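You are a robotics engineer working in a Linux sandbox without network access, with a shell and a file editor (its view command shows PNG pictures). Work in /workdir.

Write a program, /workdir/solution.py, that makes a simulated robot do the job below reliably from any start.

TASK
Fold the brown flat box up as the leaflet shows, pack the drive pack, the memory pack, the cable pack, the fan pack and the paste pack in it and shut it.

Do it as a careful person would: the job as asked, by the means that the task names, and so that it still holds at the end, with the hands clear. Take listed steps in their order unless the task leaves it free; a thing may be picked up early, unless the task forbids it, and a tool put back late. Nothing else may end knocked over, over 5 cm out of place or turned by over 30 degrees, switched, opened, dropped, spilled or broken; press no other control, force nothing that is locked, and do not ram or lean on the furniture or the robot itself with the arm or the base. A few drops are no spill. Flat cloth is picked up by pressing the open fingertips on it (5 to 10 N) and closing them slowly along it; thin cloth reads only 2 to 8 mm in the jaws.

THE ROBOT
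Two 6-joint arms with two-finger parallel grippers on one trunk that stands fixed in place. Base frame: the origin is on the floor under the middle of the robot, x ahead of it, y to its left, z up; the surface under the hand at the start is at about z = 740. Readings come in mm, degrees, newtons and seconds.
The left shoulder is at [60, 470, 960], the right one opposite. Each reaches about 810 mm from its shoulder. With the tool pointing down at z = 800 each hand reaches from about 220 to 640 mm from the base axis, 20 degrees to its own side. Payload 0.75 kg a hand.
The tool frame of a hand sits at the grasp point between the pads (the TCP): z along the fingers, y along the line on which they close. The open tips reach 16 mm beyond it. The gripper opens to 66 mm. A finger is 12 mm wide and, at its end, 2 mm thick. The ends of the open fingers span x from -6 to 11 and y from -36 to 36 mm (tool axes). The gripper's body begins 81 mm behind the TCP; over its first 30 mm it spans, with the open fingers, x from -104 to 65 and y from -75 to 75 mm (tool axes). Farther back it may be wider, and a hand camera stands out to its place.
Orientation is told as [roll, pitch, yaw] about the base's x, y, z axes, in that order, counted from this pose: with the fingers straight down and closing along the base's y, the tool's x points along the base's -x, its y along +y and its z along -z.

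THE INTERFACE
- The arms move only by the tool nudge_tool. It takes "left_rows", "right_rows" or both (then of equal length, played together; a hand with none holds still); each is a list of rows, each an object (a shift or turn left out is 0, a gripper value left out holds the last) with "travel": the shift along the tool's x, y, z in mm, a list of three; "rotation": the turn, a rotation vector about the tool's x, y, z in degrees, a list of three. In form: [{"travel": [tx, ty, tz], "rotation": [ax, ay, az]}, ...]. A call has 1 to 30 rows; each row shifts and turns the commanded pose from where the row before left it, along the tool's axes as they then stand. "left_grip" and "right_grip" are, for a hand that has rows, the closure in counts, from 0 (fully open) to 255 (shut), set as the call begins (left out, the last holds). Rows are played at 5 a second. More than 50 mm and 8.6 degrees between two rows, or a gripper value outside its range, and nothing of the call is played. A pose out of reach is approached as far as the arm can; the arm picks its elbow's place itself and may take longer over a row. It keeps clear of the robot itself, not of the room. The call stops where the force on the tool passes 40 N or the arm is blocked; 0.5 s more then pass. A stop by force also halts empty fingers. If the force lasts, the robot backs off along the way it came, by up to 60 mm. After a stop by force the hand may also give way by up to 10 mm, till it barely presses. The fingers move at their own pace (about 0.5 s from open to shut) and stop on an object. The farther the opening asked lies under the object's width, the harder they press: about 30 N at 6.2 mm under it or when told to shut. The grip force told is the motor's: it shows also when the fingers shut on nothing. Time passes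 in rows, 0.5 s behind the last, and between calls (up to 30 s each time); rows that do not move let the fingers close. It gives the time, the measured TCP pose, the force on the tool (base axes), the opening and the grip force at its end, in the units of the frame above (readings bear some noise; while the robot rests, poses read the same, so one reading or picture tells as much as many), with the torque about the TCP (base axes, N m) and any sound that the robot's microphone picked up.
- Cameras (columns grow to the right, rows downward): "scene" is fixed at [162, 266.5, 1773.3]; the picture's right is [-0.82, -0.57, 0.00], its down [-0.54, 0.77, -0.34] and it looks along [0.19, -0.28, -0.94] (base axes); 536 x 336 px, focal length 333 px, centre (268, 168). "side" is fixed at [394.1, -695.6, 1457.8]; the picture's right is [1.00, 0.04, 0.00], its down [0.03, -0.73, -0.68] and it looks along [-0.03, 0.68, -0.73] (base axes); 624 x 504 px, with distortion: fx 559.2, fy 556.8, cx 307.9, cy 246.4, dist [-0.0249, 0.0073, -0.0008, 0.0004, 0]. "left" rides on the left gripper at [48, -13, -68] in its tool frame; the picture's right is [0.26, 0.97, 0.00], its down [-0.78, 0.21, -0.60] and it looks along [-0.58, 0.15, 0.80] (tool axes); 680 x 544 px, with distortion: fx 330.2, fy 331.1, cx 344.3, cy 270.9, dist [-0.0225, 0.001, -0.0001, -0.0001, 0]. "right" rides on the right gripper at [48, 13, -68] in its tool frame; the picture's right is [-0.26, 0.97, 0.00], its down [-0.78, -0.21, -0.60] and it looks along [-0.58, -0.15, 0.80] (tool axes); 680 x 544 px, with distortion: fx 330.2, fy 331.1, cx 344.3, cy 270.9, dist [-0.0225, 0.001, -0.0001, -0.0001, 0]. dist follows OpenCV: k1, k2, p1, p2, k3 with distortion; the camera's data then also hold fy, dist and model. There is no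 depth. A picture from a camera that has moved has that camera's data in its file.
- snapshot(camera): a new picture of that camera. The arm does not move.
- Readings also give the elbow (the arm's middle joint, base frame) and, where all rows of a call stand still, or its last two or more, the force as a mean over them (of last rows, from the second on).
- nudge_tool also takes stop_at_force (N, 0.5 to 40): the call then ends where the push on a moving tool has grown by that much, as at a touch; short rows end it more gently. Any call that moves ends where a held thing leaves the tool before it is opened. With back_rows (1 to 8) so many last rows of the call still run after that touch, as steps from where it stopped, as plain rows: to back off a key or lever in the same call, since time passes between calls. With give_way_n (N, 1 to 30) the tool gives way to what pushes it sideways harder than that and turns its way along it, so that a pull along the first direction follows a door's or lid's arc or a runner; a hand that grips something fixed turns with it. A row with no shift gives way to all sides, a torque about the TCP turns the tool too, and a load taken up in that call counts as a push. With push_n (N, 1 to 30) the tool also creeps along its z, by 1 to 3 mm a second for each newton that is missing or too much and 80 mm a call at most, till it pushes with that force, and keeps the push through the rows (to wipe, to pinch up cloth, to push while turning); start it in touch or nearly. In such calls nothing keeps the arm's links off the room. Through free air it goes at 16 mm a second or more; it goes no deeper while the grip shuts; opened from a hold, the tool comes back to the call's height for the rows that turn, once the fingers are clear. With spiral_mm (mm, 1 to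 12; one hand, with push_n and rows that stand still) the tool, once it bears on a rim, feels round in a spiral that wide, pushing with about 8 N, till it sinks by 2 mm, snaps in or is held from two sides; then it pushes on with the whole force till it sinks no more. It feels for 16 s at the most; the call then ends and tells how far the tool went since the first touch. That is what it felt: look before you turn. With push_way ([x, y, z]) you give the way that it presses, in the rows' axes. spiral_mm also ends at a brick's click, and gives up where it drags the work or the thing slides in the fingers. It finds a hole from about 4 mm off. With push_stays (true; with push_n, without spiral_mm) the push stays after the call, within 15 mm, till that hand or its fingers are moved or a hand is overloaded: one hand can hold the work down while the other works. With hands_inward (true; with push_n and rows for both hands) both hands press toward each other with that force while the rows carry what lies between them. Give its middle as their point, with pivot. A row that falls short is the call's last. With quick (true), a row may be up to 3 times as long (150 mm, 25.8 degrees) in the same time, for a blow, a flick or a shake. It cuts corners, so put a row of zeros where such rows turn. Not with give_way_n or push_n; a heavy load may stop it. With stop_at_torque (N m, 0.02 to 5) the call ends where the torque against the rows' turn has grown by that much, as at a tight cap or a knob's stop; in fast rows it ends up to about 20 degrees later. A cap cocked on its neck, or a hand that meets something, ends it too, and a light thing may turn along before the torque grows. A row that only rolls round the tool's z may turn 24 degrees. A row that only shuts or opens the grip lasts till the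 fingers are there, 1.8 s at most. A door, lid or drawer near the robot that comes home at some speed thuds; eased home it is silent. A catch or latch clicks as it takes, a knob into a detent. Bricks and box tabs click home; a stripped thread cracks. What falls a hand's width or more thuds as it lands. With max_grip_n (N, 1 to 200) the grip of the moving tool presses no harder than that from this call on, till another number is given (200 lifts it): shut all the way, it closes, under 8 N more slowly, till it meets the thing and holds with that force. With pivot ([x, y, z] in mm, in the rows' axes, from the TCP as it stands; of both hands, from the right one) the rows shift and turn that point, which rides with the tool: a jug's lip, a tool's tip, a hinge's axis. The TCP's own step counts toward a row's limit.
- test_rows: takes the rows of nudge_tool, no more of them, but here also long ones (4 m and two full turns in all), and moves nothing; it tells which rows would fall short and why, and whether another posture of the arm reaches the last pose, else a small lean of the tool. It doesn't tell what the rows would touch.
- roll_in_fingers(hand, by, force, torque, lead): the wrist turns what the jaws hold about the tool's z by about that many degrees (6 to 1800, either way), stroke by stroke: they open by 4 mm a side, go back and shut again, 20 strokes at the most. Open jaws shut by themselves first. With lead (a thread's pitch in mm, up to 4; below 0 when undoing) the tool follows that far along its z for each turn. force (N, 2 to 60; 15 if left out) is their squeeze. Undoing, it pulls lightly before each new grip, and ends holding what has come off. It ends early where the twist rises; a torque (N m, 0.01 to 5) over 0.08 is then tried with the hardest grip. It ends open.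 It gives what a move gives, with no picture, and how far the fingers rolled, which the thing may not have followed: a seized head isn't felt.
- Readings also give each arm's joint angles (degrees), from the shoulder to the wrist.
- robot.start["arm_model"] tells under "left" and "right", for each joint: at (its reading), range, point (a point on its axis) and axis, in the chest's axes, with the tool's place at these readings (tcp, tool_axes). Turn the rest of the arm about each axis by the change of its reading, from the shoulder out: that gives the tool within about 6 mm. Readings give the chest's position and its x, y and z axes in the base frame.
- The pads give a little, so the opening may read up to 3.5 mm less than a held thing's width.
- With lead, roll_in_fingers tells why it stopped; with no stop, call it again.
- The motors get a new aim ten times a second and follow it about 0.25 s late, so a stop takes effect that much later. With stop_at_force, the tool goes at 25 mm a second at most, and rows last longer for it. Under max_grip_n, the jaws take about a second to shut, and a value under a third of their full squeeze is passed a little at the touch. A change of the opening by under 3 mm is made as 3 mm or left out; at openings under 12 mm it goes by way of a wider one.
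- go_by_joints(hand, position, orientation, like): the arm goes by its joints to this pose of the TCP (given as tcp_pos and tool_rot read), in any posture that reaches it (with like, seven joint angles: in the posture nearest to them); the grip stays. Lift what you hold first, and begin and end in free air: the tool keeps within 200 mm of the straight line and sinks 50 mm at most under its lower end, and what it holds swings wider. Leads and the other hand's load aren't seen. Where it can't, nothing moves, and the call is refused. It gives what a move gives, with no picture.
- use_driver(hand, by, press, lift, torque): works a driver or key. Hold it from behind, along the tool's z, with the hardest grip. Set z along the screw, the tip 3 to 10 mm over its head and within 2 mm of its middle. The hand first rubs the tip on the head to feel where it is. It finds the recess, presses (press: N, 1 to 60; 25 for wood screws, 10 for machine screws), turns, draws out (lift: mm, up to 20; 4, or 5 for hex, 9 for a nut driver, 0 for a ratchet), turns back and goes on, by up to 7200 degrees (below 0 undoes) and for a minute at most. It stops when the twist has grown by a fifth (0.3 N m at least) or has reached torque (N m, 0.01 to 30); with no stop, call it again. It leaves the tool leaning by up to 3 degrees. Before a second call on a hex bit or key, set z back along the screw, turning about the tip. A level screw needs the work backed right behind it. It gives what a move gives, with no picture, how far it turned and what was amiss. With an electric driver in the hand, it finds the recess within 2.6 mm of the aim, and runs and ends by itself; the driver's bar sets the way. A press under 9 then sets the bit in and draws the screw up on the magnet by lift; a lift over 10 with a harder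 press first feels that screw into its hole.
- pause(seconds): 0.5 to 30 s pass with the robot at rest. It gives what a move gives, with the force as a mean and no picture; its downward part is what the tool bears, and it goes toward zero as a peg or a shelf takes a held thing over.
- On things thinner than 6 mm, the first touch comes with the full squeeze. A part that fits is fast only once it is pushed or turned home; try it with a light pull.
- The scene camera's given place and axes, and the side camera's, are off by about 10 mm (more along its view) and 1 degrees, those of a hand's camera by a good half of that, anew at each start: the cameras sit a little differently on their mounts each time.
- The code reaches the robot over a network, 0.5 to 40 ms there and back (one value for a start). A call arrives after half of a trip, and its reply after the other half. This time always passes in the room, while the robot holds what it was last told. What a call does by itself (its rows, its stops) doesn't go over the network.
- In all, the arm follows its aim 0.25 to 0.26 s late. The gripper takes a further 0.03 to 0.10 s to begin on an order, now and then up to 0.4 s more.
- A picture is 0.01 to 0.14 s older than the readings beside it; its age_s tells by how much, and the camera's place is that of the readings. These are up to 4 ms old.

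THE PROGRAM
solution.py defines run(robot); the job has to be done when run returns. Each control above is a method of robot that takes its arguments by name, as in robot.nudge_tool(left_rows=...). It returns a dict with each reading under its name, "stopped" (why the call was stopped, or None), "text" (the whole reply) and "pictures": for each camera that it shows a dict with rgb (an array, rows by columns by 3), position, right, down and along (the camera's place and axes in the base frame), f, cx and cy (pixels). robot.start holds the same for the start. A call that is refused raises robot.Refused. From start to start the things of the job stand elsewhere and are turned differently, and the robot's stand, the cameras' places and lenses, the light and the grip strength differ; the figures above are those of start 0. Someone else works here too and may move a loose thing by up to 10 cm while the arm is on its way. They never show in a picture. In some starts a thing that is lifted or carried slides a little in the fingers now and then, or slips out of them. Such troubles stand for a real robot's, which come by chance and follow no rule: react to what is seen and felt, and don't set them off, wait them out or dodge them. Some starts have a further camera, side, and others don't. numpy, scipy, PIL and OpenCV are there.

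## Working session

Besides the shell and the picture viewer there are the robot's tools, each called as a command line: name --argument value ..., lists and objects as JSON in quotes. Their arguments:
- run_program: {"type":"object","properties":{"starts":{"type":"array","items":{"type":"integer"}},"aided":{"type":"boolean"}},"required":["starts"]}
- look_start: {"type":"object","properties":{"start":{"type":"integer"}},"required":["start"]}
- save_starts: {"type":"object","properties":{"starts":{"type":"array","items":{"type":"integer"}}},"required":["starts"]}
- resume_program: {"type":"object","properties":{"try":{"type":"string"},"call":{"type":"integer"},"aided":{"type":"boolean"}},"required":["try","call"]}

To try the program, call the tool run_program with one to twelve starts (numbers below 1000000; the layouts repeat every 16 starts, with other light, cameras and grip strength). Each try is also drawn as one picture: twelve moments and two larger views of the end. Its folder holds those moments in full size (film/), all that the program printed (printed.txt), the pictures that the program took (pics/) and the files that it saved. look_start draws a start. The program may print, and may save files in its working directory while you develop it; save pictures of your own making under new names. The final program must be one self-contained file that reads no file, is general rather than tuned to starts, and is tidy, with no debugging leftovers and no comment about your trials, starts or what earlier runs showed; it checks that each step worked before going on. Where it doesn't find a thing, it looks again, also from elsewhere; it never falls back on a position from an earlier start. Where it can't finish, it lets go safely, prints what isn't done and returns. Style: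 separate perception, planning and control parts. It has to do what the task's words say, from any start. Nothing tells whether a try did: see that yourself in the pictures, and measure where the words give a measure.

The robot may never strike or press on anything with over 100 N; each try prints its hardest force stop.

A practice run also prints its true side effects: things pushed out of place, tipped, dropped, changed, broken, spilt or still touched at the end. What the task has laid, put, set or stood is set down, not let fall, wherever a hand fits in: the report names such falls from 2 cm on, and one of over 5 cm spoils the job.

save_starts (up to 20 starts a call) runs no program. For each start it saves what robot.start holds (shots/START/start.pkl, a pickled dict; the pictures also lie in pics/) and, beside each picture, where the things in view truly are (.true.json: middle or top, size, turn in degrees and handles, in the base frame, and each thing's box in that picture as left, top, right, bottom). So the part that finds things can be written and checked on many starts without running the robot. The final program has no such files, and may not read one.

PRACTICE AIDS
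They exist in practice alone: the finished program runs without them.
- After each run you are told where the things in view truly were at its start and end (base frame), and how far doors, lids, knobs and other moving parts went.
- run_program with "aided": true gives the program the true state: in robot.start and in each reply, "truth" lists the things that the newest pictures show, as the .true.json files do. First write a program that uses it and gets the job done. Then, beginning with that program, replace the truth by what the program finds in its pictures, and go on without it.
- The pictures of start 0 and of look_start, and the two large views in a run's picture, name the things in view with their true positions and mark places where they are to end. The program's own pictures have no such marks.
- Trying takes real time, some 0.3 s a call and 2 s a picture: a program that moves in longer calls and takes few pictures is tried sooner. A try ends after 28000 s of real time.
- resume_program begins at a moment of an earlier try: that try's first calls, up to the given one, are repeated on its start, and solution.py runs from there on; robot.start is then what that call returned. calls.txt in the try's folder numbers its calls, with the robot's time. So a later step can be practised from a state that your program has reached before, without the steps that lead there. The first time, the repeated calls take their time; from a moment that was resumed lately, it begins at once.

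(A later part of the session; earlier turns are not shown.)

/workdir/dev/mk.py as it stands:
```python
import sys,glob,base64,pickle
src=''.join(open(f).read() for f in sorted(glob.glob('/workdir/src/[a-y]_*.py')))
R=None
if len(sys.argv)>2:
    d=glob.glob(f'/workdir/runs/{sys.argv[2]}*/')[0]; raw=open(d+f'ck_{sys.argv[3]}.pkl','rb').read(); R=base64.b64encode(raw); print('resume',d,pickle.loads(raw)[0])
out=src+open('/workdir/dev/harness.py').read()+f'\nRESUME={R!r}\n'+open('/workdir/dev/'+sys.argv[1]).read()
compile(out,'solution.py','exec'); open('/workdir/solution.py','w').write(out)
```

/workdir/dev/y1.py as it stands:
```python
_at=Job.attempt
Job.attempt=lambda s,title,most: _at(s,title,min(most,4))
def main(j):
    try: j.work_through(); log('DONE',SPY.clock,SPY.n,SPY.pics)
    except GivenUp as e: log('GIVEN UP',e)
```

```bash
cd /workdir && cat dev/go.sh && cat dev/final.py | head -80 && wc -l src/*.py
```

```text
#!/bin/bash
# go.sh start xN.py [run ck]: build, dry-run; a failed dry run leaves a solution.py that stops at once
cd /workdir/dev; s=$1; shift; python3 mk.py "$@" || { echo "(" > ../solution.py; exit; }
o=$(python3 dry.py $((s%16)) 2>&1); if echo "$o" | grep -q -E 'Error|Traceback|File "'; then echo "$o" | tail -12 | cut -c1-200; echo "(" > ../solution.py; else echo "$o" | grep -E 'DRY|noplan|FAIL' | sort | uniq -c | head -5; echo built; fi
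import glob,ast,re,collections,sys
src=''.join(open(f).read() for f in sorted(glob.glob('/workdir/src/[a-y]_*.py')))
out=''.join(l for l in src.splitlines(True) if '# DEV' not in l)
tree=ast.parse(out); compile(out,'solution.py','exec')
open('/workdir/solution.py','w').write(out)
uses=collections.Counter()
for n in ast.walk(tree):
    if isinstance(n,ast.Name) and isinstance(n.ctx,ast.Load): uses[n.id]+=1
    if isinstance(n,ast.Attribute) and isinstance(n.ctx,ast.Load): uses[n.attr]+=1
    if isinstance(n,ast.Constant) and isinstance(n.value,str): uses[n.value]+=1
defined=set(dir(__builtins__))
for n in ast.walk(tree):
    names=[]
    if isinstance(n,(ast.FunctionDef,ast.ClassDef)): names=[n.name]
    elif isinstance(n,ast.Name) and isinstance(n.ctx,ast.Store): names=[n.id]
    elif isinstance(n,ast.Attribute) and isinstance(n.ctx,ast.Store): names=[n.attr]
    elif isinstance(n,ast.alias): names=[n.asname or n.name]
    for k in names:
        if not uses[k] and not k.startswith('_') and k!='run': print('unused',k,getattr(n,'lineno',''))
import symtable,builtins
top=symtable.symtable(out,'s','exec'); known={s.get_name() for s in top.get_symbols() if s.is_assigned() or s.is_imported()}|set(dir(builtins))
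def walk(t):
    for s in t.get_symbols():
        if s.is_global() and s.is_referenced() and s.get_name() not in known: print('UNDEFINED',s.get_name(),t.get_name())
    for c in t.get_children(): walk(c)
walk(top)
for f in ast.walk(tree):
    if isinstance(f,ast.FunctionDef):
        L={n.id for n in ast.walk(f) if isinstance(n,ast.Name) and isinstance(n.ctx,ast.Load)}
        S={n.id for n in ast.walk(f) if isinstance(n,ast.Name) and isinstance(n.ctx,ast.Store)}|{a.arg for a in f.args.args}
        u=[k for k in S-L if k not in('_','self')]
        if u: print('unused local',f.name,u)
        sh=[k for k in S if k in known and k not in dir(builtins) and k!='run']
        if sh and '-v' in sys.argv: print('shadow',f.name,sh)
lines=out.split('\n'); print(len(lines),'lines;',sum(len(l)>120 for l in lines),'over 120; longest',max(map(len,lines)))
for w in ('truth','open(','pickle','log(','start ','trial','DEV','TODO'):
    k=[i+1 for i,l in enumerate(lines) if re.search(r'(?<![\w.])'+re.escape(w),l.split('#',1)[1] if w in('start ','trial') and '#' in l else '' if w in('start ','trial') else l)]
    if k: print(w,k)
   279 src/a_geom.py
   446 src/b_see.py
   254 src/b_see2.py
   288 src/c_plan.py
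   597 src/c_steps.py
   229 src/d_move.py
   139 src/e_job.py
   399 src/f_fold.py
   241 src/g_pack.py
  2872 total
```

```bash
cd /workdir && dev/go.sh 5 y1.py && python3 dev/final.py && cp solution.py /tmp/final_v1.py && grep -n 'truth\|open(\|pickle' solution.py | head
```

```text
built
2819 lines; 0 over 120; longest 120
```

run_program --starts '[200,201,202,203,204,205,206,207,208,209,210,211]'

```text
start 200: the program ran to its end; ended at 934 s after 637 calls; force stops 0; side effects: none; picture: runs/071_start200/film.png
truly, at the start (base frame, mm): brown flat box middle [443.0, -132.0, 741.0], turned 32.0 degrees; drive pack middle [522.0, 290.0, 748.0], turned 39.0 degrees; brown flat box inside top [442.0, -131.0, 743.0], turned 32.0 degrees; memory pack middle [402.0, 283.0, 748.0], turned 128.0 degrees; cable pack middle [556.0, -413.0, 749.0], turned -145.0 degrees; fan pack middle [308.0, -421.0, 749.0], turned -56.0 degrees; paste pack middle [374.0, 406.0, 749.0], turned -126.0 degrees; brown flat box lid middle [325.0, 55.0, 741.0], turned to -0.0 degrees (shut 90.0, open 0.0); brown flat box right lid wing middle [423.0, 121.0, 741.0], turned to 0.0 degrees (shut 90.0, open 0.0); brown flat box lid flap middle [270.0, 143.0, 741.0], turned to 0.0 degrees (shut 90.0, open 0.0); brown flat box back wall middle [383.0, -36.0, 741.0], turned to -0.0 degrees (shut 90.0, open 0.0); brown flat box left lid wing middle [224.0, -5.0, 741.0], turned to 0.0 degrees (shut 90.0, open 0.0); brown flat box right back ear middle [491.0, 31.0, 741.0], turned to 0.0 degrees (shut 90.0, open 0.0); brown flat box left side middle [335.0, -201.0, 741.0], turned to 0.0 degrees (shut 90.0, open 0.0); brown flat box left back ear middle [275.0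, -105.0, 741.0], turned to 0.0 degrees (shut 90.0, open 0.0); brown flat box left front ear middle [395.0, -296.0, 741.0], turned to -0.0 degrees (shut 90.0, open 0.0)
truly, at the end (base frame, mm): brown flat box middle [424.0, -75.0, 741.0], turned 1.0 degrees; drive pack middle [423.0, -87.0, 751.0], turned 1.0 degrees; brown flat box inside top [424.0, -73.0, 743.0], turned 1.0 degrees; memory pack middle [370.0, -75.0, 751.0], turned -178.0 degrees; cable pack middle [479.0, -71.0, 752.0], turned -180.0 degrees; fan pack middle [374.0, -77.0, 768.0], turned -87.0 degrees; paste pack middle [426.0, -78.0, 769.0], turned 2.0 degrees; brown flat box left lid wing middle [329.0, -73.0, 771.0], turned to 94.5 degrees (shut 90.0, open 0.0); brown flat box left side middle [323.0, -77.0, 768.0], turned to 89.8 degrees (shut 90.0, open 0.0); brown flat box lid middle [424.0, -68.0, 791.0], turned to 93.6 degrees (shut 90.0, open 0.0); brown flat box left front ear middle [354.0, -160.0, 768.0], turned to 89.6 degrees (shut 90.0, open 0.0); brown flat box left back ear middle [350.0, 4.0, 768.0], turned to 95.3 degrees (shut 90.0, open 0.0); brown flat box wall top middle [426.0, -158.0, 795.0], turned to 85.8 degrees (shut 90.0, open 0.0); brown flat box inner wall middle [426.0, -154.0, 769.0], turned to 93.4 degrees (shut 90.0, open 0.0); brown flat box lid flap middle [426.0, -150.0, 766.0], turned to 86.4 degrees (shut 90.0, open 0.0); brown flat box front wall middle [426.0, -161.0, 768.0], turned to 89.5 degrees (shut 90.0, open 0.0)
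truly, parts that move: brown flat box lid turns from 90 (shut) to 0 (open) degrees: -0 at the start, -3.2 to 93.6 on the way, 93.6 at the end; brown flat box right lid wing turns from 90 (shut) to 0 (open) degrees: 0 at the start, 0 to 157.2 on the way, 91.7 at the end; brown flat box lid flap turns from 90 (shut) to 0 (open) degrees: 0 at the start, 0 to 109.1 on the way, 86.4 at the end; brown flat box back wall turns from 90 (shut) to 0 (open) degrees: -0 at the start, -0 to 90.7 on the way, 88.7 at the end; brown flat box left lid wing turns from 90 (shut) to 0 (open) degrees: 0 at the start, 0 to 161.3 on the way, 94.5 at the end; brown flat box right back ear turns from 90 (shut) to 0 (open) degrees: 0 at the start, -31.6 to 170.3 on the way, 98.1 at the end; brown flat box left side turns from 90 (shut) to 0 (open) degrees: 0 at the start, 0 to 154 on the way, 89.8 at the end; brown flat box left back ear turns from 90 (shut) to 0 (open) degrees: 0 at the start, -55.9 to 164.7 on the way, 95.3 at the end
The box is folded, packed and shut.

start 201: the program ran to its end; ended at 986 s after 645 calls; force stops 1, the hardest at 44 N; side effects: none; picture: runs/071_start201/film.png
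truly, at the start (base frame, mm): brown flat box middle [352.0, -67.0, 741.0], turned -30.0 degrees; drive pack middle [336.0, 301.0, 748.0], turned 61.0 degrees; brown flat box inside top [353.0, -65.0, 743.0], turned -30.0 degrees; memory pack middle [304.0, 440.0, 748.0], turned -161.0 degrees; cable pack middle [449.0, -309.0, 749.0], turned -64.0 degrees; fan pack middle [292.0, -436.0, 749.0], turned -108.0 degrees; paste pack middle [483.0, 374.0, 749.0], turned 91.0 degrees; brown flat box left lid wing middle [361.0, 187.0, 741.0], turned to 0.0 degrees (shut 90.0, open 0.0); brown flat box lid middle [462.0, 125.0, 741.0], turned to 0.0 degrees (shut 90.0, open 0.0); brown flat box left back ear middle [296.0, 95.0, 741.0], turned to 0.0 degrees (shut 90.0, open 0.0); brown flat box right front ear middle [407.0, -228.0, 741.0], turned to -0.0 degrees (shut 90.0, open 0.0); brown flat box front wall middle [295.0, -165.0, 741.0], turned to -0.0 degrees (shut 90.0, open 0.0); brown flat box lid flap middle [513.0, 215.0, 741.0], turned to 0.0 degrees (shut 90.0, open 0.0); brown flat box right side middle [463.0, -130.0, 741.0], turned to 0.0 degrees (shut 90.0, open 0.0); brown flat box wall top middle [281.0, -191.0, 741.0], turned to -0.0 degrees (shut 90.0, open 0.0); brown flat box back wall middle [408.0, 32.0, 741.0], turned to -0.0 degrees (shut 90.0, open 0.0)
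truly, at the end (base frame, mm): brown flat box middle [412.0, -83.0, 741.0], turned 1.0 degrees; drive pack middle [411.0, -90.0, 751.0], turned 179.0 degrees; memory pack middle [357.0, -83.0, 751.0], turned 1.0 degrees; fan pack middle [360.0, -81.0, 768.0], turned 90.0 degrees; paste pack middle [414.0, -84.0, 769.0], turned -179.0 degrees; brown flat box left lid wing middle [316.0, -80.0, 770.0], turned to 92.6 degrees (shut 90.0, open 0.0); brown flat box left side middle [311.0, -84.0, 768.0], turned to 89.8 degrees (shut 90.0, open 0.0); brown flat box lid middle [412.0, -77.0, 791.0], turned to 94.2 degrees (shut 90.0, open 0.0); brown flat box left front ear middle [341.0, -168.0, 768.0], turned to 89.6 degrees (shut 90.0, open 0.0); brown flat box left back ear middle [339.0, -3.0, 768.0], turned to 93.4 degrees (shut 90.0, open 0.0); brown flat box wall top middle [413.0, -167.0, 795.0], turned to 87.5 degrees (shut 90.0, open 0.0); brown flat box inner wall middle [413.0, -163.0, 769.0], turned to 91.7 degrees (shut 90.0, open 0.0); brown flat box lid flap middle [413.0, -159.0, 766.0], turned to 85.7 degrees (shut 90.0, open 0.0); brown flat box front wall middle [413.0, -170.0, 768.0], turned to 89.5 degrees (shut 90.0, open 0.0); brown flat box back wall middle [411.0, 4.0, 768.0], turned to 88.1 degrees (shut 90.0, open 0.0); brown flat box right front ear middle [485.0, -166.0, 768.0], turned to 89.6 degrees (shut 90.0, open 0.0)
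truly, parts that move: brown flat box left lid wing turns from 90 (shut) to 0 (open) degrees: 0 at the start, 0 to 158.3 on the way, 92.6 at the end; brown flat box lid turns from 90 (shut) to 0 (open) degrees: 0 at the start, -3.1 to 94.2 on the way, 94.2 at the end; brown flat box left back ear turns from 90 (shut) to 0 (open) degrees: 0 at the start, -57.9 to 167 on the way, 93.4 at the end; brown flat box right front ear turns from 90 (shut) to 0 (open) degrees: -0 at the start, -73.6 to 146.8 on the way, 89.6 at the end; brown flat box front wall turns from 90 (shut) to 0 (open) degrees: -0 at the start, -0 to 90.5 on the way, 89.5 at the end; brown flat box lid flap turns from 90 (shut) to 0 (open) degrees: 0 at the start, 0 to 107.8 on the way, 85.7 at the end; brown flat box right side turns from 90 (shut) to 0 (open) degrees: 0 at the start, 0 to 159.5 on the way, 89.7 at the end; brown flat box wall top turns from 90 (shut) to 0 (open) degrees: -0 at the start, -0 to 97.3 on the way, 87.5 at the end
The box is folded, packed and shut.

start 202: the program ran to its end; ended at 921 s after 601 calls; force stops 0; side effects: none; picture: runs/071_start202/film.png
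truly, at the start (base frame, mm): brown flat box middle [450.0, -73.0, 741.0], turned -13.0 degrees; drive pack middle [549.0, 376.0, 748.0], turned -85.0 degrees; brown flat box inside top [450.0, -71.0, 743.0], turned -13.0 degrees; memory pack middle [345.0, 483.0, 748.0], turned 148.0 degrees; cable pack middle [417.0, -312.0, 749.0], turned -65.0 degrees; fan pack middle [313.0, -335.0, 749.0], turned 57.0 degrees; paste pack middle [476.0, 483.0, 749.0], turned -65.0 degrees; brown flat box left side middle [325.0, -44.0, 741.0], turned to 0.0 degrees (shut 90.0, open 0.0); brown flat box left front ear middle [300.0, -154.0, 741.0], turned to -0.0 degrees (shut 90.0, open 0.0); brown flat box front wall middle [425.0, -183.0, 741.0], turned to -0.0 degrees (shut 90.0, open 0.0); brown flat box left back ear middle [350.0, 65.0, 741.0], turned to 0.0 degrees (shut 90.0, open 0.0); brown flat box wall top middle [418.0, -212.0, 741.0], turned to -0.0 degrees (shut 90.0, open 0.0); brown flat box inner wall middle [412.0, -241.0, 741.0], turned to -0.0 degrees (shut 90.0, open 0.0); brown flat box back wall middle [475.0, 38.0, 741.0], turned to -0.0 degrees (shut 90.0, open 0.0); brown flat box left lid wing middle [384.0, 172.0, 741.0], turned to 0.0 degrees (shut 90.0, open 0.0); brown flat box lid flap middle [521.0, 244.0, 741.0], turned to 0.0 degrees (shut 90.0, open 0.0)
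truly, at the end (base frame, mm): brown flat box middle [420.0, -82.0, 741.0], turned 4.0 degrees; drive pack middle [415.0, -78.0, 751.0], turned -177.0 degrees; memory pack middle [363.0, -83.0, 751.0], turned -176.0 degrees; cable pack middle [471.0, -76.0, 752.0], turned -178.0 degrees; fan pack middle [364.0, -82.0, 768.0], turned 99.0 degrees; paste pack middle [418.0, -86.0, 769.0], turned 5.0 degrees; brown flat box left lid wing middle [324.0, -84.0, 770.0], turned to 92.3 degrees (shut 90.0, open 0.0); brown flat box left side middle [319.0, -89.0, 768.0], turned to 89.7 degrees (shut 90.0, open 0.0); brown flat box lid middle [419.0, -75.0, 791.0], turned to 94.5 degrees (shut 90.0, open 0.0); brown flat box left back ear middle [342.0, -4.0, 768.0], turned to 90.4 degrees (shut 90.0, open 0.0); brown flat box wall top middle [426.0, -165.0, 795.0], turned to 88.2 degrees (shut 90.0, open 0.0); brown flat box back wall middle [414.0, 6.0, 768.0], turned to 87.8 degrees (shut 90.0, open 0.0); brown flat box inner wall middle [426.0, -161.0, 769.0], turned to 91.0 degrees (shut 90.0, open 0.0); brown flat box lid flap middle [425.0, -157.0, 766.0], turned to 85.3 degrees (shut 90.0, open 0.0); brown flat box front wall middle [426.0, -168.0, 768.0], turned to 89.5 degrees (shut 90.0, open 0.0); brown flat box right back ear middle [486.0, 7.0, 768.0], turned to 89.5 degrees (shut 90.0, open 0.0)
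truly, parts that move: brown flat box left side turns from 90 (shut) to 0 (open) degrees: 0 at the start, 0 to 157.8 on the way, 89.7 at the end; brown flat box left front ear turns from 90 (shut) to 0 (open) degrees: -0 at the start, -68.1 to 145.3 on the way, 89.6 at the end; brown flat box front wall turns from 90 (shut) to 0 (open) degrees: -0 at the start, -0 to 90.5 on the way, 89.5 at the end; brown flat box left back ear turns from 90 (shut) to 0 (open) degrees: 0 at the start, -68.1 to 166.6 on the way, 90.4 at the end; brown flat box wall top turns from 90 (shut) to 0 (open) degrees: -0 at the start, -0 to 97.3 on the way, 88.2 at the end; brown flat box inner wall turns from 90 (shut) to 0 (open) degrees: -0 at the start, -0 to 110.2 on the way, 91 at the end; brown flat box back wall turns from 90 (shut) to 0 (open) degrees: -0 at the start, -0 to 90.6 on the way, 87.8 at the end; brown flat box left lid wing turns from 90 (shut) to 0 (open) degrees: 0 at the start, 0 to 158.4 on the way, 92.3 at the end
The box is folded, packed and shut.

start 203: the program ran to its end; ended at 971 s after 656 calls; force stops 0; side effects: none; picture: runs/071_start203/film.png
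truly, at the start (base frame, mm): brown flat box middle [455.0, -154.0, 741.0], turned -4.0 degrees; drive pack middle [473.0, 266.0, 748.0], turned 30.0 degrees; brown flat box inside top [455.0, -152.0, 743.0], turned -4.0 degrees; memory pack middle [289.0, 230.0, 748.0], turned 35.0 degrees; cable pack middle [426.0, -483.0, 749.0], turned 119.0 degrees; fan pack middle [308.0, -436.0, 749.0], turned -84.0 degrees; paste pack middle [448.0, 412.0, 749.0], turned 78.0 degrees; brown flat box left side middle [327.0, -146.0, 741.0], turned to 0.0 degrees (shut 90.0, open 0.0); brown flat box left front ear middle [320.0, -258.0, 741.0], turned to -0.0 degrees (shut 90.0, open 0.0); brown flat box left lid wing middle [353.0, 78.0, 741.0], turned to 0.0 degrees (shut 90.0, open 0.0); brown flat box left back ear middle [335.0, -33.0, 741.0], turned to 0.0 degrees (shut 90.0, open 0.0); brown flat box front wall middle [448.0, -267.0, 741.0], turned to -0.0 degrees (shut 90.0, open 0.0); brown flat box wall top middle [446.0, -297.0, 741.0], turned to -0.0 degrees (shut 90.0, open 0.0); brown flat box back wall middle [463.0, -41.0, 741.0], turned to -0.0 degrees (shut 90.0, open 0.0); brown flat box inner wall middle [444.0, -326.0, 741.0], turned to -0.0 degrees (shut 90.0, open 0.0); brown flat box lid middle [470.0, 67.0, 741.0], turned to 0.0 degrees (shut 90.0, open 0.0)
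truly, at the end (base frame, mm): brown flat box middle [423.0, -83.0, 741.0], turned 3.0 degrees; drive pack middle [416.0, -88.0, 751.0], turned 5.0 degrees; brown flat box inside top [422.0, -81.0, 743.0], turned 3.0 degrees; memory pack middle [367.0, -88.0, 751.0], turned -176.0 degrees; cable pack middle [477.0, -80.0, 752.0], turned 3.0 degrees; fan pack middle [371.0, -86.0, 769.0], turned -86.0 degrees; paste pack middle [425.0, -85.0, 769.0], turned -176.0 degrees; brown flat box left lid wing middle [327.0, -84.0, 771.0], turned to 93.3 degrees (shut 90.0, open 0.0); brown flat box left side middle [321.0, -88.0, 768.0], turned to 89.8 degrees (shut 90.0, open 0.0); brown flat box lid middle [422.0, -76.0, 792.0], turned to 93.5 degrees (shut 90.0, open 0.0); brown flat box left back ear middle [346.0, -6.0, 768.0], turned to 95.8 degrees (shut 90.0, open 0.0); brown flat box left front ear middle [354.0, -170.0, 768.0], turned to 89.6 degrees (shut 90.0, open 0.0); brown flat box wall top middle [427.0, -166.0, 795.0], turned to 86.0 degrees (shut 90.0, open 0.0); brown flat box back wall middle [418.0, 4.0, 768.0], turned to 88.6 degrees (shut 90.0, open 0.0); brown flat box inner wall middle [426.0, -162.0, 769.0], turned to 93.2 degrees (shut 90.0, open 0.0); brown flat box lid flap middle [426.0, -158.0, 767.0], turned to 86.5 degrees (shut 90.0, open 0.0)
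truly, parts that move: brown flat box left side turns from 90 (shut) to 0 (open) degrees: 0 at the start, 0 to 154.3 on the way, 89.8 at the end; brown flat box left front ear turns from 90 (shut) to 0 (open) degrees: -0 at the start, -56.8 to 148.8 on the way, 89.6 at the end; brown flat box left lid wing turns from 90 (shut) to 0 (open) degrees: 0 at the start, 0 to 159.3 on the way, 93.3 at the end; brown flat box left back ear turns from 90 (shut) to 0 (open) degrees: 0 at the start, -56.8 to 164.1 on the way, 95.8 at the end; brown flat box front wall turns from 90 (shut) to 0 (open) degrees: -0 at the start, -0 to 90.5 on the way, 89.5 at the end; brown flat box wall top turns from 90 (shut) to 0 (open) degrees: -0 at the start, -0 to 96.7 on the way, 86 at the end; brown flat box back wall turns from 90 (shut) to 0 (open) degrees: -0 at the start, -0 to 90.7 on the way, 88.6 at the end; brown flat box inner wall turns from 90 (shut) to 0 (open) degrees: -0 at the start, -0 to 113.4 on the way, 93.2 at the end
The box is folded, packed and shut.

start 204: the program ran to its end; ended at 908 s after 594 calls; force stops 0; side effects: none; picture: runs/071_start204/film.png
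truly, at the start (base frame, mm): brown flat box middle [444.0, -90.0, 741.0], turned 2.0 degrees; drive pack middle [395.0, 388.0, 748.0], turned -70.0 degrees; brown flat box inside top [444.0, -89.0, 743.0], turned 2.0 degrees; memory pack middle [558.0, 321.0, 748.0], turned 99.0 degrees; cable pack middle [494.0, -427.0, 749.0], turned 166.0 degrees; fan pack middle [357.0, -381.0, 749.0], turned -12.0 degrees; paste pack middle [448.0, 538.0, 749.0], turned -42.0 degrees; brown flat box left side middle [316.0, -96.0, 741.0], turned to 0.0 degrees (shut 90.0, open 0.0); brown flat box left lid wing middle [318.0, 129.0, 741.0], turned to 0.0 degrees (shut 90.0, open 0.0); brown flat box left front ear middle [321.0, -208.0, 741.0], turned to -0.0 degrees (shut 90.0, open 0.0); brown flat box left back ear middle [312.0, 17.0, 741.0], turned to 0.0 degrees (shut 90.0, open 0.0); brown flat box lid middle [435.0, 131.0, 741.0], turned to 0.0 degrees (shut 90.0, open 0.0); brown flat box front wall middle [449.0, -204.0, 741.0], turned to -0.0 degrees (shut 90.0, open 0.0); brown flat box lid flap middle [431.0, 234.0, 741.0], turned to 0.0 degrees (shut 90.0, open 0.0); brown flat box wall top middle [450.0, -234.0, 741.0], turned to -0.0 degrees (shut 90.0, open 0.0); brown flat box back wall middle [440.0, 23.0, 741.0], turned to -0.0 degrees (shut 90.0, open 0.0)
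truly, at the end (base frame, mm): brown flat box middle [418.0, -81.0, 741.0], turned 4.0 degrees; drive pack middle [410.0, -84.0, 751.0], turned 176.0 degrees; brown flat box inside top [418.0, -80.0, 743.0], turned 4.0 degrees; memory pack middle [361.0, -82.0, 751.0], turned -176.0 degrees; cable pack middle [472.0, -80.0, 752.0], turned 2.0 degrees; fan pack middle [365.0, -83.0, 769.0], turned -176.0 degrees; paste pack middle [421.0, -86.0, 769.0], turned -175.0 degrees; brown flat box left lid wing middle [321.0, -84.0, 771.0], turned to 91.2 degrees (shut 90.0, open 0.0); brown flat box left side middle [316.0, -88.0, 768.0], turned to 89.8 degrees (shut 90.0, open 0.0); brown flat box lid middle [417.0, -75.0, 791.0], turned to 93.5 degrees (shut 90.0, open 0.0); brown flat box left back ear middle [340.0, -5.0, 768.0], turned to 94.8 degrees (shut 90.0, open 0.0); brown flat box left front ear middle [351.0, -169.0, 768.0], turned to 89.6 degrees (shut 90.0, open 0.0); brown flat box wall top middle [423.0, -165.0, 795.0], turned to 88.0 degrees (shut 90.0, open 0.0); brown flat box back wall middle [412.0, 6.0, 768.0], turned to 88.7 degrees (shut 90.0, open 0.0); brown flat box inner wall middle [423.0, -161.0, 769.0], turned to 91.2 degrees (shut 90.0, open 0.0); brown flat box lid flap middle [423.0, -157.0, 766.0], turned to 86.4 degrees (shut 90.0, open 0.0)
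truly, parts that move: brown flat box left side turns from 90 (shut) to 0 (open) degrees: 0 at the start, 0 to 150.9 on the way, 89.8 at the end; brown flat box left lid wing turns from 90 (shut) to 0 (open) degrees: 0 at the start, 0 to 156.2 on the way, 91.2 at the end; brown flat box left front ear turns from 90 (shut) to 0 (open) degrees: -0 at the start, -44.5 to 146.9 on the way, 89.6 at the end; brown flat box left back ear turns from 90 (shut) to 0 (open) degrees: 0 at the start, -44.4 to 164.9 on the way, 94.8 at the end; brown flat box lid turns from 90 (shut) to 0 (open) degrees: 0 at the start, -3.3 to 93.5 on the way, 93.5 at the end; brown flat box front wall turns from 90 (shut) to 0 (open) degrees: -0 at the start, -0 to 90.5 on the way, 89.5 at the end; brown flat box lid flap turns from 90 (shut) to 0 (open) degrees: 0 at the start, 0 to 126.7 on the way, 86.4 at the end; brown flat box wall top turns from 90 (shut) to 0 (open) degrees: -0 at the start, -0 to 97.2 on the way, 88 at the end
The box is folded, packed and shut.

start 205: the program ran to its end; ended at 945 s after 615 calls; force stops 0; side effects: none; picture: runs/071_start205/film.png
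truly, at the start (base frame, mm): brown flat box middle [369.0, -12.0, 741.0], turned 15.0 degrees; drive pack middle [549.0, 269.0, 748.0], turned 71.0 degrees; brown flat box inside top [368.0, -11.0, 743.0], turned 15.0 degrees; memory pack middle [262.0, 401.0, 748.0], turned -110.0 degrees; cable pack middle [526.0, -467.0, 749.0], turned 130.0 degrees; fan pack middle [375.0, -380.0, 749.0], turned 14.0 degrees; paste pack middle [463.0, 424.0, 749.0], turned -145.0 degrees; brown flat box left side middle [245.0, -45.0, 741.0], turned to 0.0 degrees (shut 90.0, open 0.0); brown flat box lid middle [311.0, 202.0, 741.0], turned to 0.0 degrees (shut 90.0, open 0.0); brown flat box left front ear middle [274.0, -154.0, 741.0], turned to -0.0 degrees (shut 90.0, open 0.0); brown flat box back wall middle [339.0, 97.0, 741.0], turned to -0.0 degrees (shut 90.0, open 0.0); brown flat box front wall middle [398.0, -122.0, 741.0], turned to -0.0 degrees (shut 90.0, open 0.0); brown flat box left lid wing middle [197.0, 174.0, 741.0], turned to 0.0 degrees (shut 90.0, open 0.0); brown flat box right lid wing middle [424.0, 235.0, 741.0], turned to 0.0 degrees (shut 90.0, open 0.0); brown flat box wall top middle [406.0, -151.0, 741.0], turned to -0.0 degrees (shut 90.0, open 0.0); brown flat box left back ear middle [216.0, 63.0, 741.0], turned to 0.0 degrees (shut 90.0, open 0.0)
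truly, at the end (base frame, mm): brown flat box middle [426.0, -81.0, 741.0], turned 2.0 degrees; drive pack middle [423.0, -80.0, 751.0], turned 2.0 degrees; brown flat box inside top [426.0, -80.0, 743.0], turned 2.0 degrees; memory pack middle [371.0, -83.0, 751.0], turned 2.0 degrees; cable pack middle [479.0, -79.0, 752.0], turned 1.0 degrees; fan pack middle [374.0, -83.0, 768.0], turned 1.0 degrees; paste pack middle [428.0, -82.0, 769.0], turned 2.0 degrees; brown flat box left lid wing middle [330.0, -81.0, 770.0], turned to 92.0 degrees (shut 90.0, open 0.0); brown flat box left side middle [325.0, -85.0, 768.0], turned to 89.7 degrees (shut 90.0, open 0.0); brown flat box lid middle [426.0, -74.0, 791.0], turned to 94.4 degrees (shut 90.0, open 0.0); brown flat box left back ear middle [351.0, -2.0, 768.0], turned to 91.8 degrees (shut 90.0, open 0.0); brown flat box left front ear middle [357.0, -167.0, 768.0], turned to 89.6 degrees (shut 90.0, open 0.0); brown flat box wall top middle [429.0, -165.0, 795.0], turned to 87.0 degrees (shut 90.0, open 0.0); brown flat box inner wall middle [429.0, -161.0, 769.0], turned to 92.2 degrees (shut 90.0, open 0.0); brown flat box lid flap middle [429.0, -157.0, 766.0], turned to 85.5 degrees (shut 90.0, open 0.0); brown flat box back wall middle [423.0, 6.0, 768.0], turned to 88.0 degrees (shut 90.0, open 0.0)
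truly, parts that move: brown flat box left side turns from 90 (shut) to 0 (open) degrees: 0 at the start, 0 to 156.2 on the way, 89.7 at the end; brown flat box lid turns from 90 (shut) to 0 (open) degrees: 0 at the start, -3.6 to 94.4 on the way, 94.4 at the end; brown flat box left front ear turns from 90 (shut) to 0 (open) degrees: -0 at the start, -63 to 150.7 on the way, 89.6 at the end; brown flat box back wall turns from 90 (shut) to 0 (open) degrees: -0 at the start, -0 to 90.6 on the way, 88 at the end; brown flat box front wall turns from 90 (shut) to 0 (open) degrees: -0 at the start, -0 to 90.5 on the way, 89.5 at the end; brown flat box left lid wing turns from 90 (shut) to 0 (open) degrees: 0 at the start, 0 to 157.4 on the way, 92 at the end; brown flat box right lid wing turns from 90 (shut) to 0 (open) degrees: 0 at the start, 0 to 159.8 on the way, 93.1 at the end; brown flat box wall top turns from 90 (shut) to 0 (open) degrees: -0 at the start, -0.1 to 97.4 on the way, 87 at the end
The box is folded, packed and shut.

start 206: the program ran to its end; ended at 1092 s after 713 calls; force stops 1, the hardest at 60 N; side effects: none; picture: runs/071_start206/film.png
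truly, at the start (base frame, mm): brown flat box middle [424.0, -179.0, 741.0], turned 7.0 degrees; drive pack middle [555.0, 237.0, 748.0], turned 166.0 degrees; brown flat box inside top [424.0, -178.0, 743.0], turned 7.0 degrees; memory pack middle [425.0, 242.0, 748.0], turned -132.0 degrees; cable pack middle [678.0, -376.0, 749.0], turned -105.0 degrees; fan pack middle [430.0, -530.0, 749.0], turned 98.0 degrees; paste pack middle [465.0, 352.0, 749.0], turned -80.0 degrees; brown flat box front wall middle [437.0, -292.0, 741.0], turned to -0.0 degrees (shut 90.0, open 0.0); brown flat box left front ear middle [310.0, -306.0, 741.0], turned to -0.0 degrees (shut 90.0, open 0.0); brown flat box wall top middle [441.0, -321.0, 741.0], turned to -0.0 degrees (shut 90.0, open 0.0); brown flat box inner wall middle [444.0, -351.0, 741.0], turned to -0.0 degrees (shut 90.0, open 0.0); brown flat box left side middle [297.0, -194.0, 741.0], turned to 0.0 degrees (shut 90.0, open 0.0); brown flat box lid middle [399.0, 41.0, 741.0], turned to 0.0 degrees (shut 90.0, open 0.0); brown flat box left lid wing middle [281.0, 30.0, 741.0], turned to 0.0 degrees (shut 90.0, open 0.0); brown flat box lid flap middle [387.0, 143.0, 741.0], turned to 0.0 degrees (shut 90.0, open 0.0); brown flat box back wall middle [411.0, -67.0, 741.0], turned to -0.0 degrees (shut 90.0, open 0.0)
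truly, at the end (base frame, mm): brown flat box middle [409.0, -80.0, 741.0], turned 16.0 degrees; drive pack middle [410.0, -80.0, 751.0], turned 16.0 degrees; brown flat box inside top [409.0, -79.0, 743.0], turned 16.0 degrees; memory pack middle [355.0, -96.0, 751.0], turned -164.0 degrees; cable pack middle [461.0, -63.0, 752.0], turned 15.0 degrees; fan pack middle [355.0, -92.0, 768.0], turned 106.0 degrees; paste pack middle [409.0, -77.0, 769.0], turned -164.0 degrees; brown flat box left lid wing middle [316.0, -102.0, 771.0], turned to 95.2 degrees (shut 90.0, open 0.0); brown flat box left side middle [311.0, -107.0, 768.0], turned to 89.7 degrees (shut 90.0, open 0.0); brown flat box left back ear middle [317.0, -20.0, 768.0], turned to 91.4 degrees (shut 90.0, open 0.0); brown flat box lid middle [407.0, -74.0, 791.0], turned to 94.4 degrees (shut 90.0, open 0.0); brown flat box left front ear middle [362.0, -180.0, 768.0], turned to 89.6 degrees (shut 90.0, open 0.0); brown flat box wall top middle [431.0, -161.0, 795.0], turned to 85.7 degrees (shut 90.0, open 0.0); brown flat box back wall middle [386.0, 4.0, 768.0], turned to 87.9 degrees (shut 90.0, open 0.0); brown flat box inner wall middle [430.0, -157.0, 769.0], turned to 93.5 degrees (shut 90.0, open 0.0); brown flat box lid flap middle [429.0, -153.0, 766.0], turned to 85.4 degrees (shut 90.0, open 0.0)
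truly, parts that move: brown flat box front wall turns from 90 (shut) to 0 (open) degrees: -0 at the start, -0.1 to 90.6 on the way, 89.5 at the end; brown flat box left front ear turns from 90 (shut) to 0 (open) degrees: -0 at the start, -42.3 to 155.1 on the way, 89.6 at the end; brown flat box wall top turns from 90 (shut) to 0 (open) degrees: -0 at the start, -0 to 97.3 on the way, 85.7 at the end; brown flat box inner wall turns from 90 (shut) to 0 (open) degrees: -0 at the start, -0 to 110.6 on the way, 93.5 at the end; brown flat box left side turns from 90 (shut) to 0 (open) degrees: 0 at the start, 0 to 150.4 on the way, 89.7 at the end; brown flat box lid turns from 90 (shut) to 0 (open) degrees: 0 at the start, -4.1 to 94.5 on the way, 94.4 at the end; brown flat box left lid wing turns from 90 (shut) to 0 (open) degrees: 0 at the start, 0 to 162.6 on the way, 95.2 at the end; brown flat box lid flap turns from 90 (shut) to 0 (open) degrees: 0 at the start, 0 to 106.1 on the way, 85.4 at the end
The box is folded, packed and shut.

start 207: the program ran to its end; ended at 438 s after 275 calls; force stops 0; side effects: none; picture: runs/071_start207/film.png
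truly, at the start (base frame, mm): brown flat box middle [389.0, -100.0, 741.0], turned -1.0 degrees; drive pack middle [450.0, 342.0, 748.0], turned -125.0 degrees; brown flat box inside top [389.0, -98.0, 743.0], turned -1.0 degrees; memory pack middle [512.0, 554.0, 748.0], turned -124.0 degrees; cable pack middle [561.0, -376.0, 749.0], turned -34.0 degrees; fan pack middle [298.0, -350.0, 749.0], turned -119.0 degrees; paste pack middle [466.0, 464.0, 749.0], turned -94.0 degrees; brown flat box lid flap middle [397.0, 225.0, 741.0], turned to 0.0 degrees (shut 90.0, open 0.0); brown flat box left side middle [261.0, -97.0, 741.0], turned to 0.0 degrees (shut 90.0, open 0.0); brown flat box back wall middle [392.0, 14.0, 741.0], turned to -0.0 degrees (shut 90.0, open 0.0); brown flat box lid middle [394.0, 121.0, 741.0], turned to 0.0 degrees (shut 90.0, open 0.0); brown flat box left lid wing middle [277.0, 128.0, 741.0], turned to 0.0 degrees (shut 90.0, open 0.0); brown flat box left back ear middle [264.0, 16.0, 741.0], turned to 0.0 degrees (shut 90.0, open 0.0); brown flat box front wall middle [386.0, -213.0, 741.0], turned to -0.0 degrees (shut 90.0, open 0.0); brown flat box left front ear middle [258.0, -209.0, 741.0], turned to -0.0 degrees (shut 90.0, open 0.0); brown flat box wall top middle [385.0, -243.0, 741.0], turned to -0.0 degrees (shut 90.0, open 0.0)
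truly, at the end (base frame, mm): brown flat box middle [330.0, -495.0, 755.0], turned -1.0 degrees; drive pack middle [538.0, 381.0, 748.0], turned -101.0 degrees; brown flat box inside top [330.0, -494.0, 756.0], turned -1.0 degrees; memory pack middle [512.0, 554.0, 748.0], turned -124.0 degrees; cable pack middle [569.0, -470.0, 749.0], turned -91.0 degrees; fan pack middle [368.0, -395.0, 749.0], turned -78.0 degrees; paste pack middle [466.0, 464.0, 749.0], turned -94.0 degrees; brown flat box left back ear middle [218.0, -382.0, 768.0], turned to -15.1 degrees (shut 90.0, open 0.0); brown flat box left side middle [224.0, -494.0, 766.0], turned to 86.4 degrees (shut 90.0, open 0.0); brown flat box left lid wing middle [217.0, -268.0, 746.0], turned to -0.0 degrees (shut 90.0, open 0.0); brown flat box back wall middle [332.0, -382.0, 759.0], turned to 1.0 degrees (shut 90.0, open 0.0); brown flat box lid middle [334.0, -274.0, 762.0], turned to -1.4 degrees (shut 90.0, open 0.0); brown flat box left front ear middle [216.0, -605.0, 761.0], turned to -11.2 degrees (shut 90.0, open 0.0); brown flat box right back ear middle [444.0, -390.0, 801.0], turned to -30.9 degrees (shut 90.0, open 0.0); brown flat box right side middle [427.0, -498.0, 795.0], turned to 88.9 degrees (shut 90.0, open 0.0); brown flat box lid flap middle [336.0, -171.0, 766.0], turned to 1.3 degrees (shut 90.0, open 0.0)
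truly, parts that move: brown flat box lid flap turns from 90 (shut) to 0 (open) degrees: 0 at the start, 0 to 1.3 on the way, 1.3 at the end; brown flat box left side turns from 90 (shut) to 0 (open) degrees: 0 at the start, 0 to 148.5 on the way, 86.4 at the end; brown flat box back wall turns from 90 (shut) to 0 (open) degrees: -0 at the start, -0 to 15.3 on the way, 1 at the end; brown flat box lid turns from 90 (shut) to 0 (open) degrees: 0 at the start, -1.4 to 3.7 on the way, -1.4 at the end; brown flat box left lid wing turns from 90 (shut) to 0 (open) degrees: 0 at the start, 0 to 0.1 on the way, -0 at the end; brown flat box left back ear turns from 90 (shut) to 0 (open) degrees: 0 at the start, -34.8 to 0 on the way, -15.1 at the end; brown flat box front wall turns from 90 (shut) to 0 (open) degrees: -0 at the start, -1.5 to 1.5 on the way, -1.5 at the end; brown flat box left front ear turns from 90 (shut) to 0 (open) degrees: -0 at the start, -34.9 to -0 on the way, -11.2 at the end
Gave up getting over this: the arms were stopped (out of reach). Not done: the box isn't folded up; the drive pack isn't in the box; the memory pack isn't in the box; the cable pack isn't in the box; the fan pack isn't in the box; the paste pack isn't in the box; the box isn't shut.

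start 208: the program ran to its end; ended at 991 s after 650 calls; force stops 0; side effects: none; picture: runs/071_start208/film.png
truly, at the start (base frame, mm): brown flat box middle [399.0, -46.0, 741.0], turned 10.0 degrees; drive pack middle [545.0, 363.0, 748.0], turned 126.0 degrees; brown flat box inside top [399.0, -44.0, 743.0], turned 10.0 degrees; memory pack middle [636.0, 197.0, 748.0], turned 166.0 degrees; cable pack middle [371.0, -332.0, 749.0], turned -174.0 degrees; fan pack middle [598.0, -342.0, 749.0], turned 22.0 degrees; paste pack middle [362.0, 427.0, 749.0], turned -118.0 degrees; brown flat box lid middle [362.0, 172.0, 741.0], turned to 0.0 degrees (shut 90.0, open 0.0); brown flat box right lid wing middle [477.0, 195.0, 741.0], turned to 0.0 degrees (shut 90.0, open 0.0); brown flat box lid flap middle [344.0, 274.0, 741.0], turned to 0.0 degrees (shut 90.0, open 0.0); brown flat box back wall middle [380.0, 66.0, 741.0], turned to -0.0 degrees (shut 90.0, open 0.0); brown flat box left lid wing middle [245.0, 156.0, 741.0], turned to 0.0 degrees (shut 90.0, open 0.0); brown flat box right back ear middle [506.0, 87.0, 741.0], turned to 0.0 degrees (shut 90.0, open 0.0); brown flat box left back ear middle [254.0, 44.0, 741.0], turned to 0.0 degrees (shut 90.0, open 0.0); brown flat box left side middle [273.0, -67.0, 741.0], turned to 0.0 degrees (shut 90.0, open 0.0); brown flat box right side middle [525.0, -24.0, 741.0], turned to 0.0 degrees (shut 90.0, open 0.0)
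truly, at the end (base frame, mm): brown flat box middle [422.0, -57.0, 741.0], turned 5.0 degrees; drive pack middle [421.0, -59.0, 751.0], turned 5.0 degrees; brown flat box inside top [422.0, -55.0, 743.0], turned 5.0 degrees; memory pack middle [368.0, -67.0, 751.0], turned -175.0 degrees; cable pack middle [477.0, -50.0, 752.0], turned -175.0 degrees; fan pack middle [371.0, -66.0, 768.0], turned 7.0 degrees; paste pack middle [422.0, -53.0, 769.0], turned 5.0 degrees; brown flat box left lid wing middle [326.0, -62.0, 771.0], turned to 94.4 degrees (shut 90.0, open 0.0); brown flat box left side middle [321.0, -66.0, 768.0], turned to 89.7 degrees (shut 90.0, open 0.0); brown flat box lid middle [421.0, -50.0, 791.0], turned to 94.3 degrees (shut 90.0, open 0.0); brown flat box left back ear middle [342.0, 18.0, 768.0], turned to 92.0 degrees (shut 90.0, open 0.0); brown flat box left front ear middle [358.0, -147.0, 768.0], turned to 89.6 degrees (shut 90.0, open 0.0); brown flat box wall top middle [430.0, -140.0, 795.0], turned to 84.0 degrees (shut 90.0, open 0.0); brown flat box inner wall middle [429.0, -136.0, 769.0], turned to 95.2 degrees (shut 90.0, open 0.0); brown flat box lid flap middle [429.0, -132.0, 766.0], turned to 85.5 degrees (shut 90.0, open 0.0); brown flat box back wall middle [414.0, 30.0, 768.0], turned to 88.0 degrees (shut 90.0, open 0.0)
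truly, parts that move: brown flat box lid turns from 90 (shut) to 0 (open) degrees: 0 at the start, -5.3 to 94.3 on the way, 94.3 at the end; brown flat box right lid wing turns from 90 (shut) to 0 (open) degrees: 0 at the start, 0 to 159.7 on the way, 93.1 at the end; brown flat box lid flap turns from 90 (shut) to 0 (open) degrees: 0 at the start, 0 to 115.5 on the way, 85.5 at the end; brown flat box back wall turns from 90 (shut) to 0 (open) degrees: -0 at the start, -0 to 90.6 on the way, 88 at the end; brown flat box left lid wing turns from 90 (shut) to 0 (open) degrees: 0 at the start, 0 to 161.2 on the way, 94.4 at the end; brown flat box right back ear turns from 90 (shut) to 0 (open) degrees: 0 at the start, -52.7 to 1 on the way, -23.4 at the end; brown flat box left back ear turns from 90 (shut) to 0 (open) degrees: 0 at the start, -61.2 to 163.5 on the way, 92 at the end; brown flat box left side turns from 90 (shut) to 0 (open) degrees: 0 at the start, 0 to 155.7 on the way, 89.7 at the end
The box is folded, packed and shut.

start 209: the program ran to its end; ended at 971 s after 651 calls; force stops 0; side effects: none; picture: runs/071_start209/film.png
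truly, at the start (base frame, mm): brown flat box middle [411.0, -69.0, 741.0], turned -12.0 degrees; drive pack middle [428.0, 339.0, 748.0], turned -74.0 degrees; brown flat box inside top [412.0, -67.0, 743.0], turned -12.0 degrees; memory pack middle [293.0, 329.0, 748.0], turned -3.0 degrees; cable pack middle [481.0, -332.0, 749.0], turned -141.0 degrees; fan pack middle [430.0, -488.0, 749.0], turned 110.0 degrees; paste pack middle [575.0, 380.0, 749.0], turned -101.0 degrees; brown flat box left lid wing middle [343.0, 175.0, 741.0], turned to 0.0 degrees (shut 90.0, open 0.0); brown flat box lid middle [457.0, 147.0, 741.0], turned to 0.0 degrees (shut 90.0, open 0.0); brown flat box lid flap middle [479.0, 248.0, 741.0], turned to 0.0 degrees (shut 90.0, open 0.0); brown flat box left back ear middle [309.0, 68.0, 741.0], turned to 0.0 degrees (shut 90.0, open 0.0); brown flat box left side middle [286.0, -42.0, 741.0], turned to 0.0 degrees (shut 90.0, open 0.0); brown flat box left front ear middle [263.0, -153.0, 741.0], turned to -0.0 degrees (shut 90.0, open 0.0); brown flat box front wall middle [388.0, -180.0, 741.0], turned to -0.0 degrees (shut 90.0, open 0.0); brown flat box back wall middle [435.0, 42.0, 741.0], turned to -0.0 degrees (shut 90.0, open 0.0); brown flat box wall top middle [381.0, -209.0, 741.0], turned to -0.0 degrees (shut 90.0, open 0.0)
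truly, at the end (base frame, mm): brown flat box middle [424.0, -82.0, 741.0], turned 1.0 degrees; drive pack middle [418.0, -89.0, 751.0], turned -172.0 degrees; brown flat box inside top [424.0, -80.0, 743.0], turned 1.0 degrees; memory pack middle [368.0, -85.0, 751.0], turned 1.0 degrees; cable pack middle [478.0, -76.0, 752.0], turned -180.0 degrees; fan pack middle [372.0, -78.0, 769.0], turned 1.0 degrees; paste pack middle [427.0, -81.0, 769.0], turned -178.0 degrees; brown flat box left lid wing middle [328.0, -80.0, 770.0], turned to 92.8 degrees (shut 90.0, open 0.0); brown flat box left side middle [322.0, -83.0, 768.0], turned to 89.9 degrees (shut 90.0, open 0.0); brown flat box lid middle [424.0, -75.0, 791.0], turned to 93.9 degrees (shut 90.0, open 0.0); brown flat box left back ear middle [350.0, -3.0, 768.0], turned to 95.8 degrees (shut 90.0, open 0.0); brown flat box left front ear middle [353.0, -166.0, 768.0], turned to 89.6 degrees (shut 90.0, open 0.0); brown flat box wall top middle [425.0, -165.0, 795.0], turned to 86.1 degrees (shut 90.0, open 0.0); brown flat box inner wall middle [425.0, -161.0, 769.0], turned to 93.1 degrees (shut 90.0, open 0.0); brown flat box lid flap middle [425.0, -157.0, 766.0], turned to 86.0 degrees (shut 90.0, open 0.0); brown flat box back wall middle [422.0, 6.0, 768.0], turned to 88.5 degrees (shut 90.0, open 0.0)
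truly, parts that move: brown flat box left lid wing turns from 90 (shut) to 0 (open) degrees: 0 at the start, 0 to 158.5 on the way, 92.8 at the end; brown flat box lid turns from 90 (shut) to 0 (open) degrees: 0 at the start, -4.2 to 93.9 on the way, 93.9 at the end; brown flat box lid flap turns from 90 (shut) to 0 (open) degrees: 0 at the start, 0 to 119.6 on the way, 86 at the end; brown flat box left back ear turns from 90 (shut) to 0 (open) degrees: 0 at the start, -69.6 to 168.2 on the way, 95.8 at the end; brown flat box left side turns from 90 (shut) to 0 (open) degrees: 0 at the start, 0 to 158.2 on the way, 89.9 at the end; brown flat box left front ear turns from 90 (shut) to 0 (open) degrees: -0 at the start, -69.7 to 146.7 on the way, 89.6 at the end; brown flat box front wall turns from 90 (shut) to 0 (open) degrees: -0 at the start, -0 to 90.5 on the way, 89.5 at the end; brown flat box back wall turns from 90 (shut) to 0 (open) degrees: -0 at the start, -0 to 90.7 on the way, 88.5 at the end
The box is folded, packed and shut.

start 210: the program ran to its end; ended at 994 s after 659 calls; force stops 0; side effects: none; picture: runs/071_start210/film.png
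truly, at the start (base frame, mm): brown flat box middle [412.0, -15.0, 741.0], turned -6.0 degrees; drive pack middle [643.0, 300.0, 748.0], turned -166.0 degrees; brown flat box inside top [413.0, -13.0, 743.0], turned -6.0 degrees; memory pack middle [615.0, 477.0, 748.0], turned -153.0 degrees; cable pack middle [361.0, -408.0, 749.0], turned 10.0 degrees; fan pack middle [404.0, -291.0, 749.0], turned -44.0 degrees; paste pack middle [498.0, 493.0, 749.0], turned -42.0 degrees; brown flat box front wall middle [400.0, -127.0, 741.0], turned to -0.0 degrees (shut 90.0, open 0.0); brown flat box left front ear middle [273.0, -113.0, 741.0], turned to -0.0 degrees (shut 90.0, open 0.0); brown flat box wall top middle [397.0, -157.0, 741.0], turned to -0.0 degrees (shut 90.0, open 0.0); brown flat box left lid wing middle [319.0, 221.0, 741.0], turned to 0.0 degrees (shut 90.0, open 0.0); brown flat box lid middle [436.0, 205.0, 741.0], turned to 0.0 degrees (shut 90.0, open 0.0); brown flat box left side middle [285.0, -1.0, 741.0], turned to 0.0 degrees (shut 90.0, open 0.0); brown flat box inner wall middle [394.0, -186.0, 741.0], turned to -0.0 degrees (shut 90.0, open 0.0); brown flat box left back ear middle [297.0, 111.0, 741.0], turned to 0.0 degrees (shut 90.0, open 0.0); brown flat box back wall middle [424.0, 98.0, 741.0], turned to -0.0 degrees (shut 90.0, open 0.0)
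truly, at the end (base frame, mm): brown flat box middle [422.0, -80.0, 741.0], turned 2.0 degrees; drive pack middle [420.0, -89.0, 751.0], turned -174.0 degrees; brown flat box inside top [422.0, -79.0, 743.0], turned 2.0 degrees; memory pack middle [368.0, -84.0, 751.0], turned -177.0 degrees; cable pack middle [476.0, -81.0, 752.0], turned 1.0 degrees; fan pack middle [369.0, -81.0, 768.0], turned 3.0 degrees; paste pack middle [423.0, -82.0, 769.0], turned 3.0 degrees; brown flat box left lid wing middle [327.0, -80.0, 771.0], turned to 94.9 degrees (shut 90.0, open 0.0); brown flat box left side middle [321.0, -84.0, 768.0], turned to 89.8 degrees (shut 90.0, open 0.0); brown flat box lid middle [422.0, -74.0, 791.0], turned to 93.8 degrees (shut 90.0, open 0.0); brown flat box left back ear middle [347.0, -2.0, 768.0], turned to 95.2 degrees (shut 90.0, open 0.0); brown flat box left front ear middle [353.0, -166.0, 768.0], turned to 89.6 degrees (shut 90.0, open 0.0); brown flat box wall top middle [425.0, -164.0, 795.0], turned to 86.3 degrees (shut 90.0, open 0.0); brown flat box back wall middle [419.0, 7.0, 768.0], turned to 88.4 degrees (shut 90.0, open 0.0); brown flat box inner wall middle [425.0, -160.0, 769.0], turned to 92.9 degrees (shut 90.0, open 0.0); brown flat box lid flap middle [425.0, -156.0, 766.0], turned to 86.1 degrees (shut 90.0, open 0.0)
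truly, parts that move: brown flat box front wall turns from 90 (shut) to 0 (open) degrees: -0 at the start, -0 to 90.5 on the way, 89.5 at the end; brown flat box left front ear turns from 90 (shut) to 0 (open) degrees: -0 at the start, -61.1 to 151.4 on the way, 89.6 at the end; brown flat box wall top turns from 90 (shut) to 0 (open) degrees: -0 at the start, -0.1 to 97.3 on the way, 86.3 at the end; brown flat box left lid wing turns from 90 (shut) to 0 (open) degrees: 0 at the start, 0 to 162.1 on the way, 94.9 at the end; brown flat box lid turns from 90 (shut) to 0 (open) degrees: 0 at the start, -2.5 to 93.8 on the way, 93.8 at the end; brown flat box left side turns from 90 (shut) to 0 (open) degrees: 0 at the start, 0 to 155.6 on the way, 89.8 at the end; brown flat box inner wall turns from 90 (shut) to 0 (open) degrees: -0 at the start, -0 to 112.2 on the way, 92.9 at the end; brown flat box left back ear turns from 90 (shut) to 0 (open) degrees: 0 at the start, -61.1 to 163.9 on the way, 95.2 at the end
The box is folded, packed and shut.

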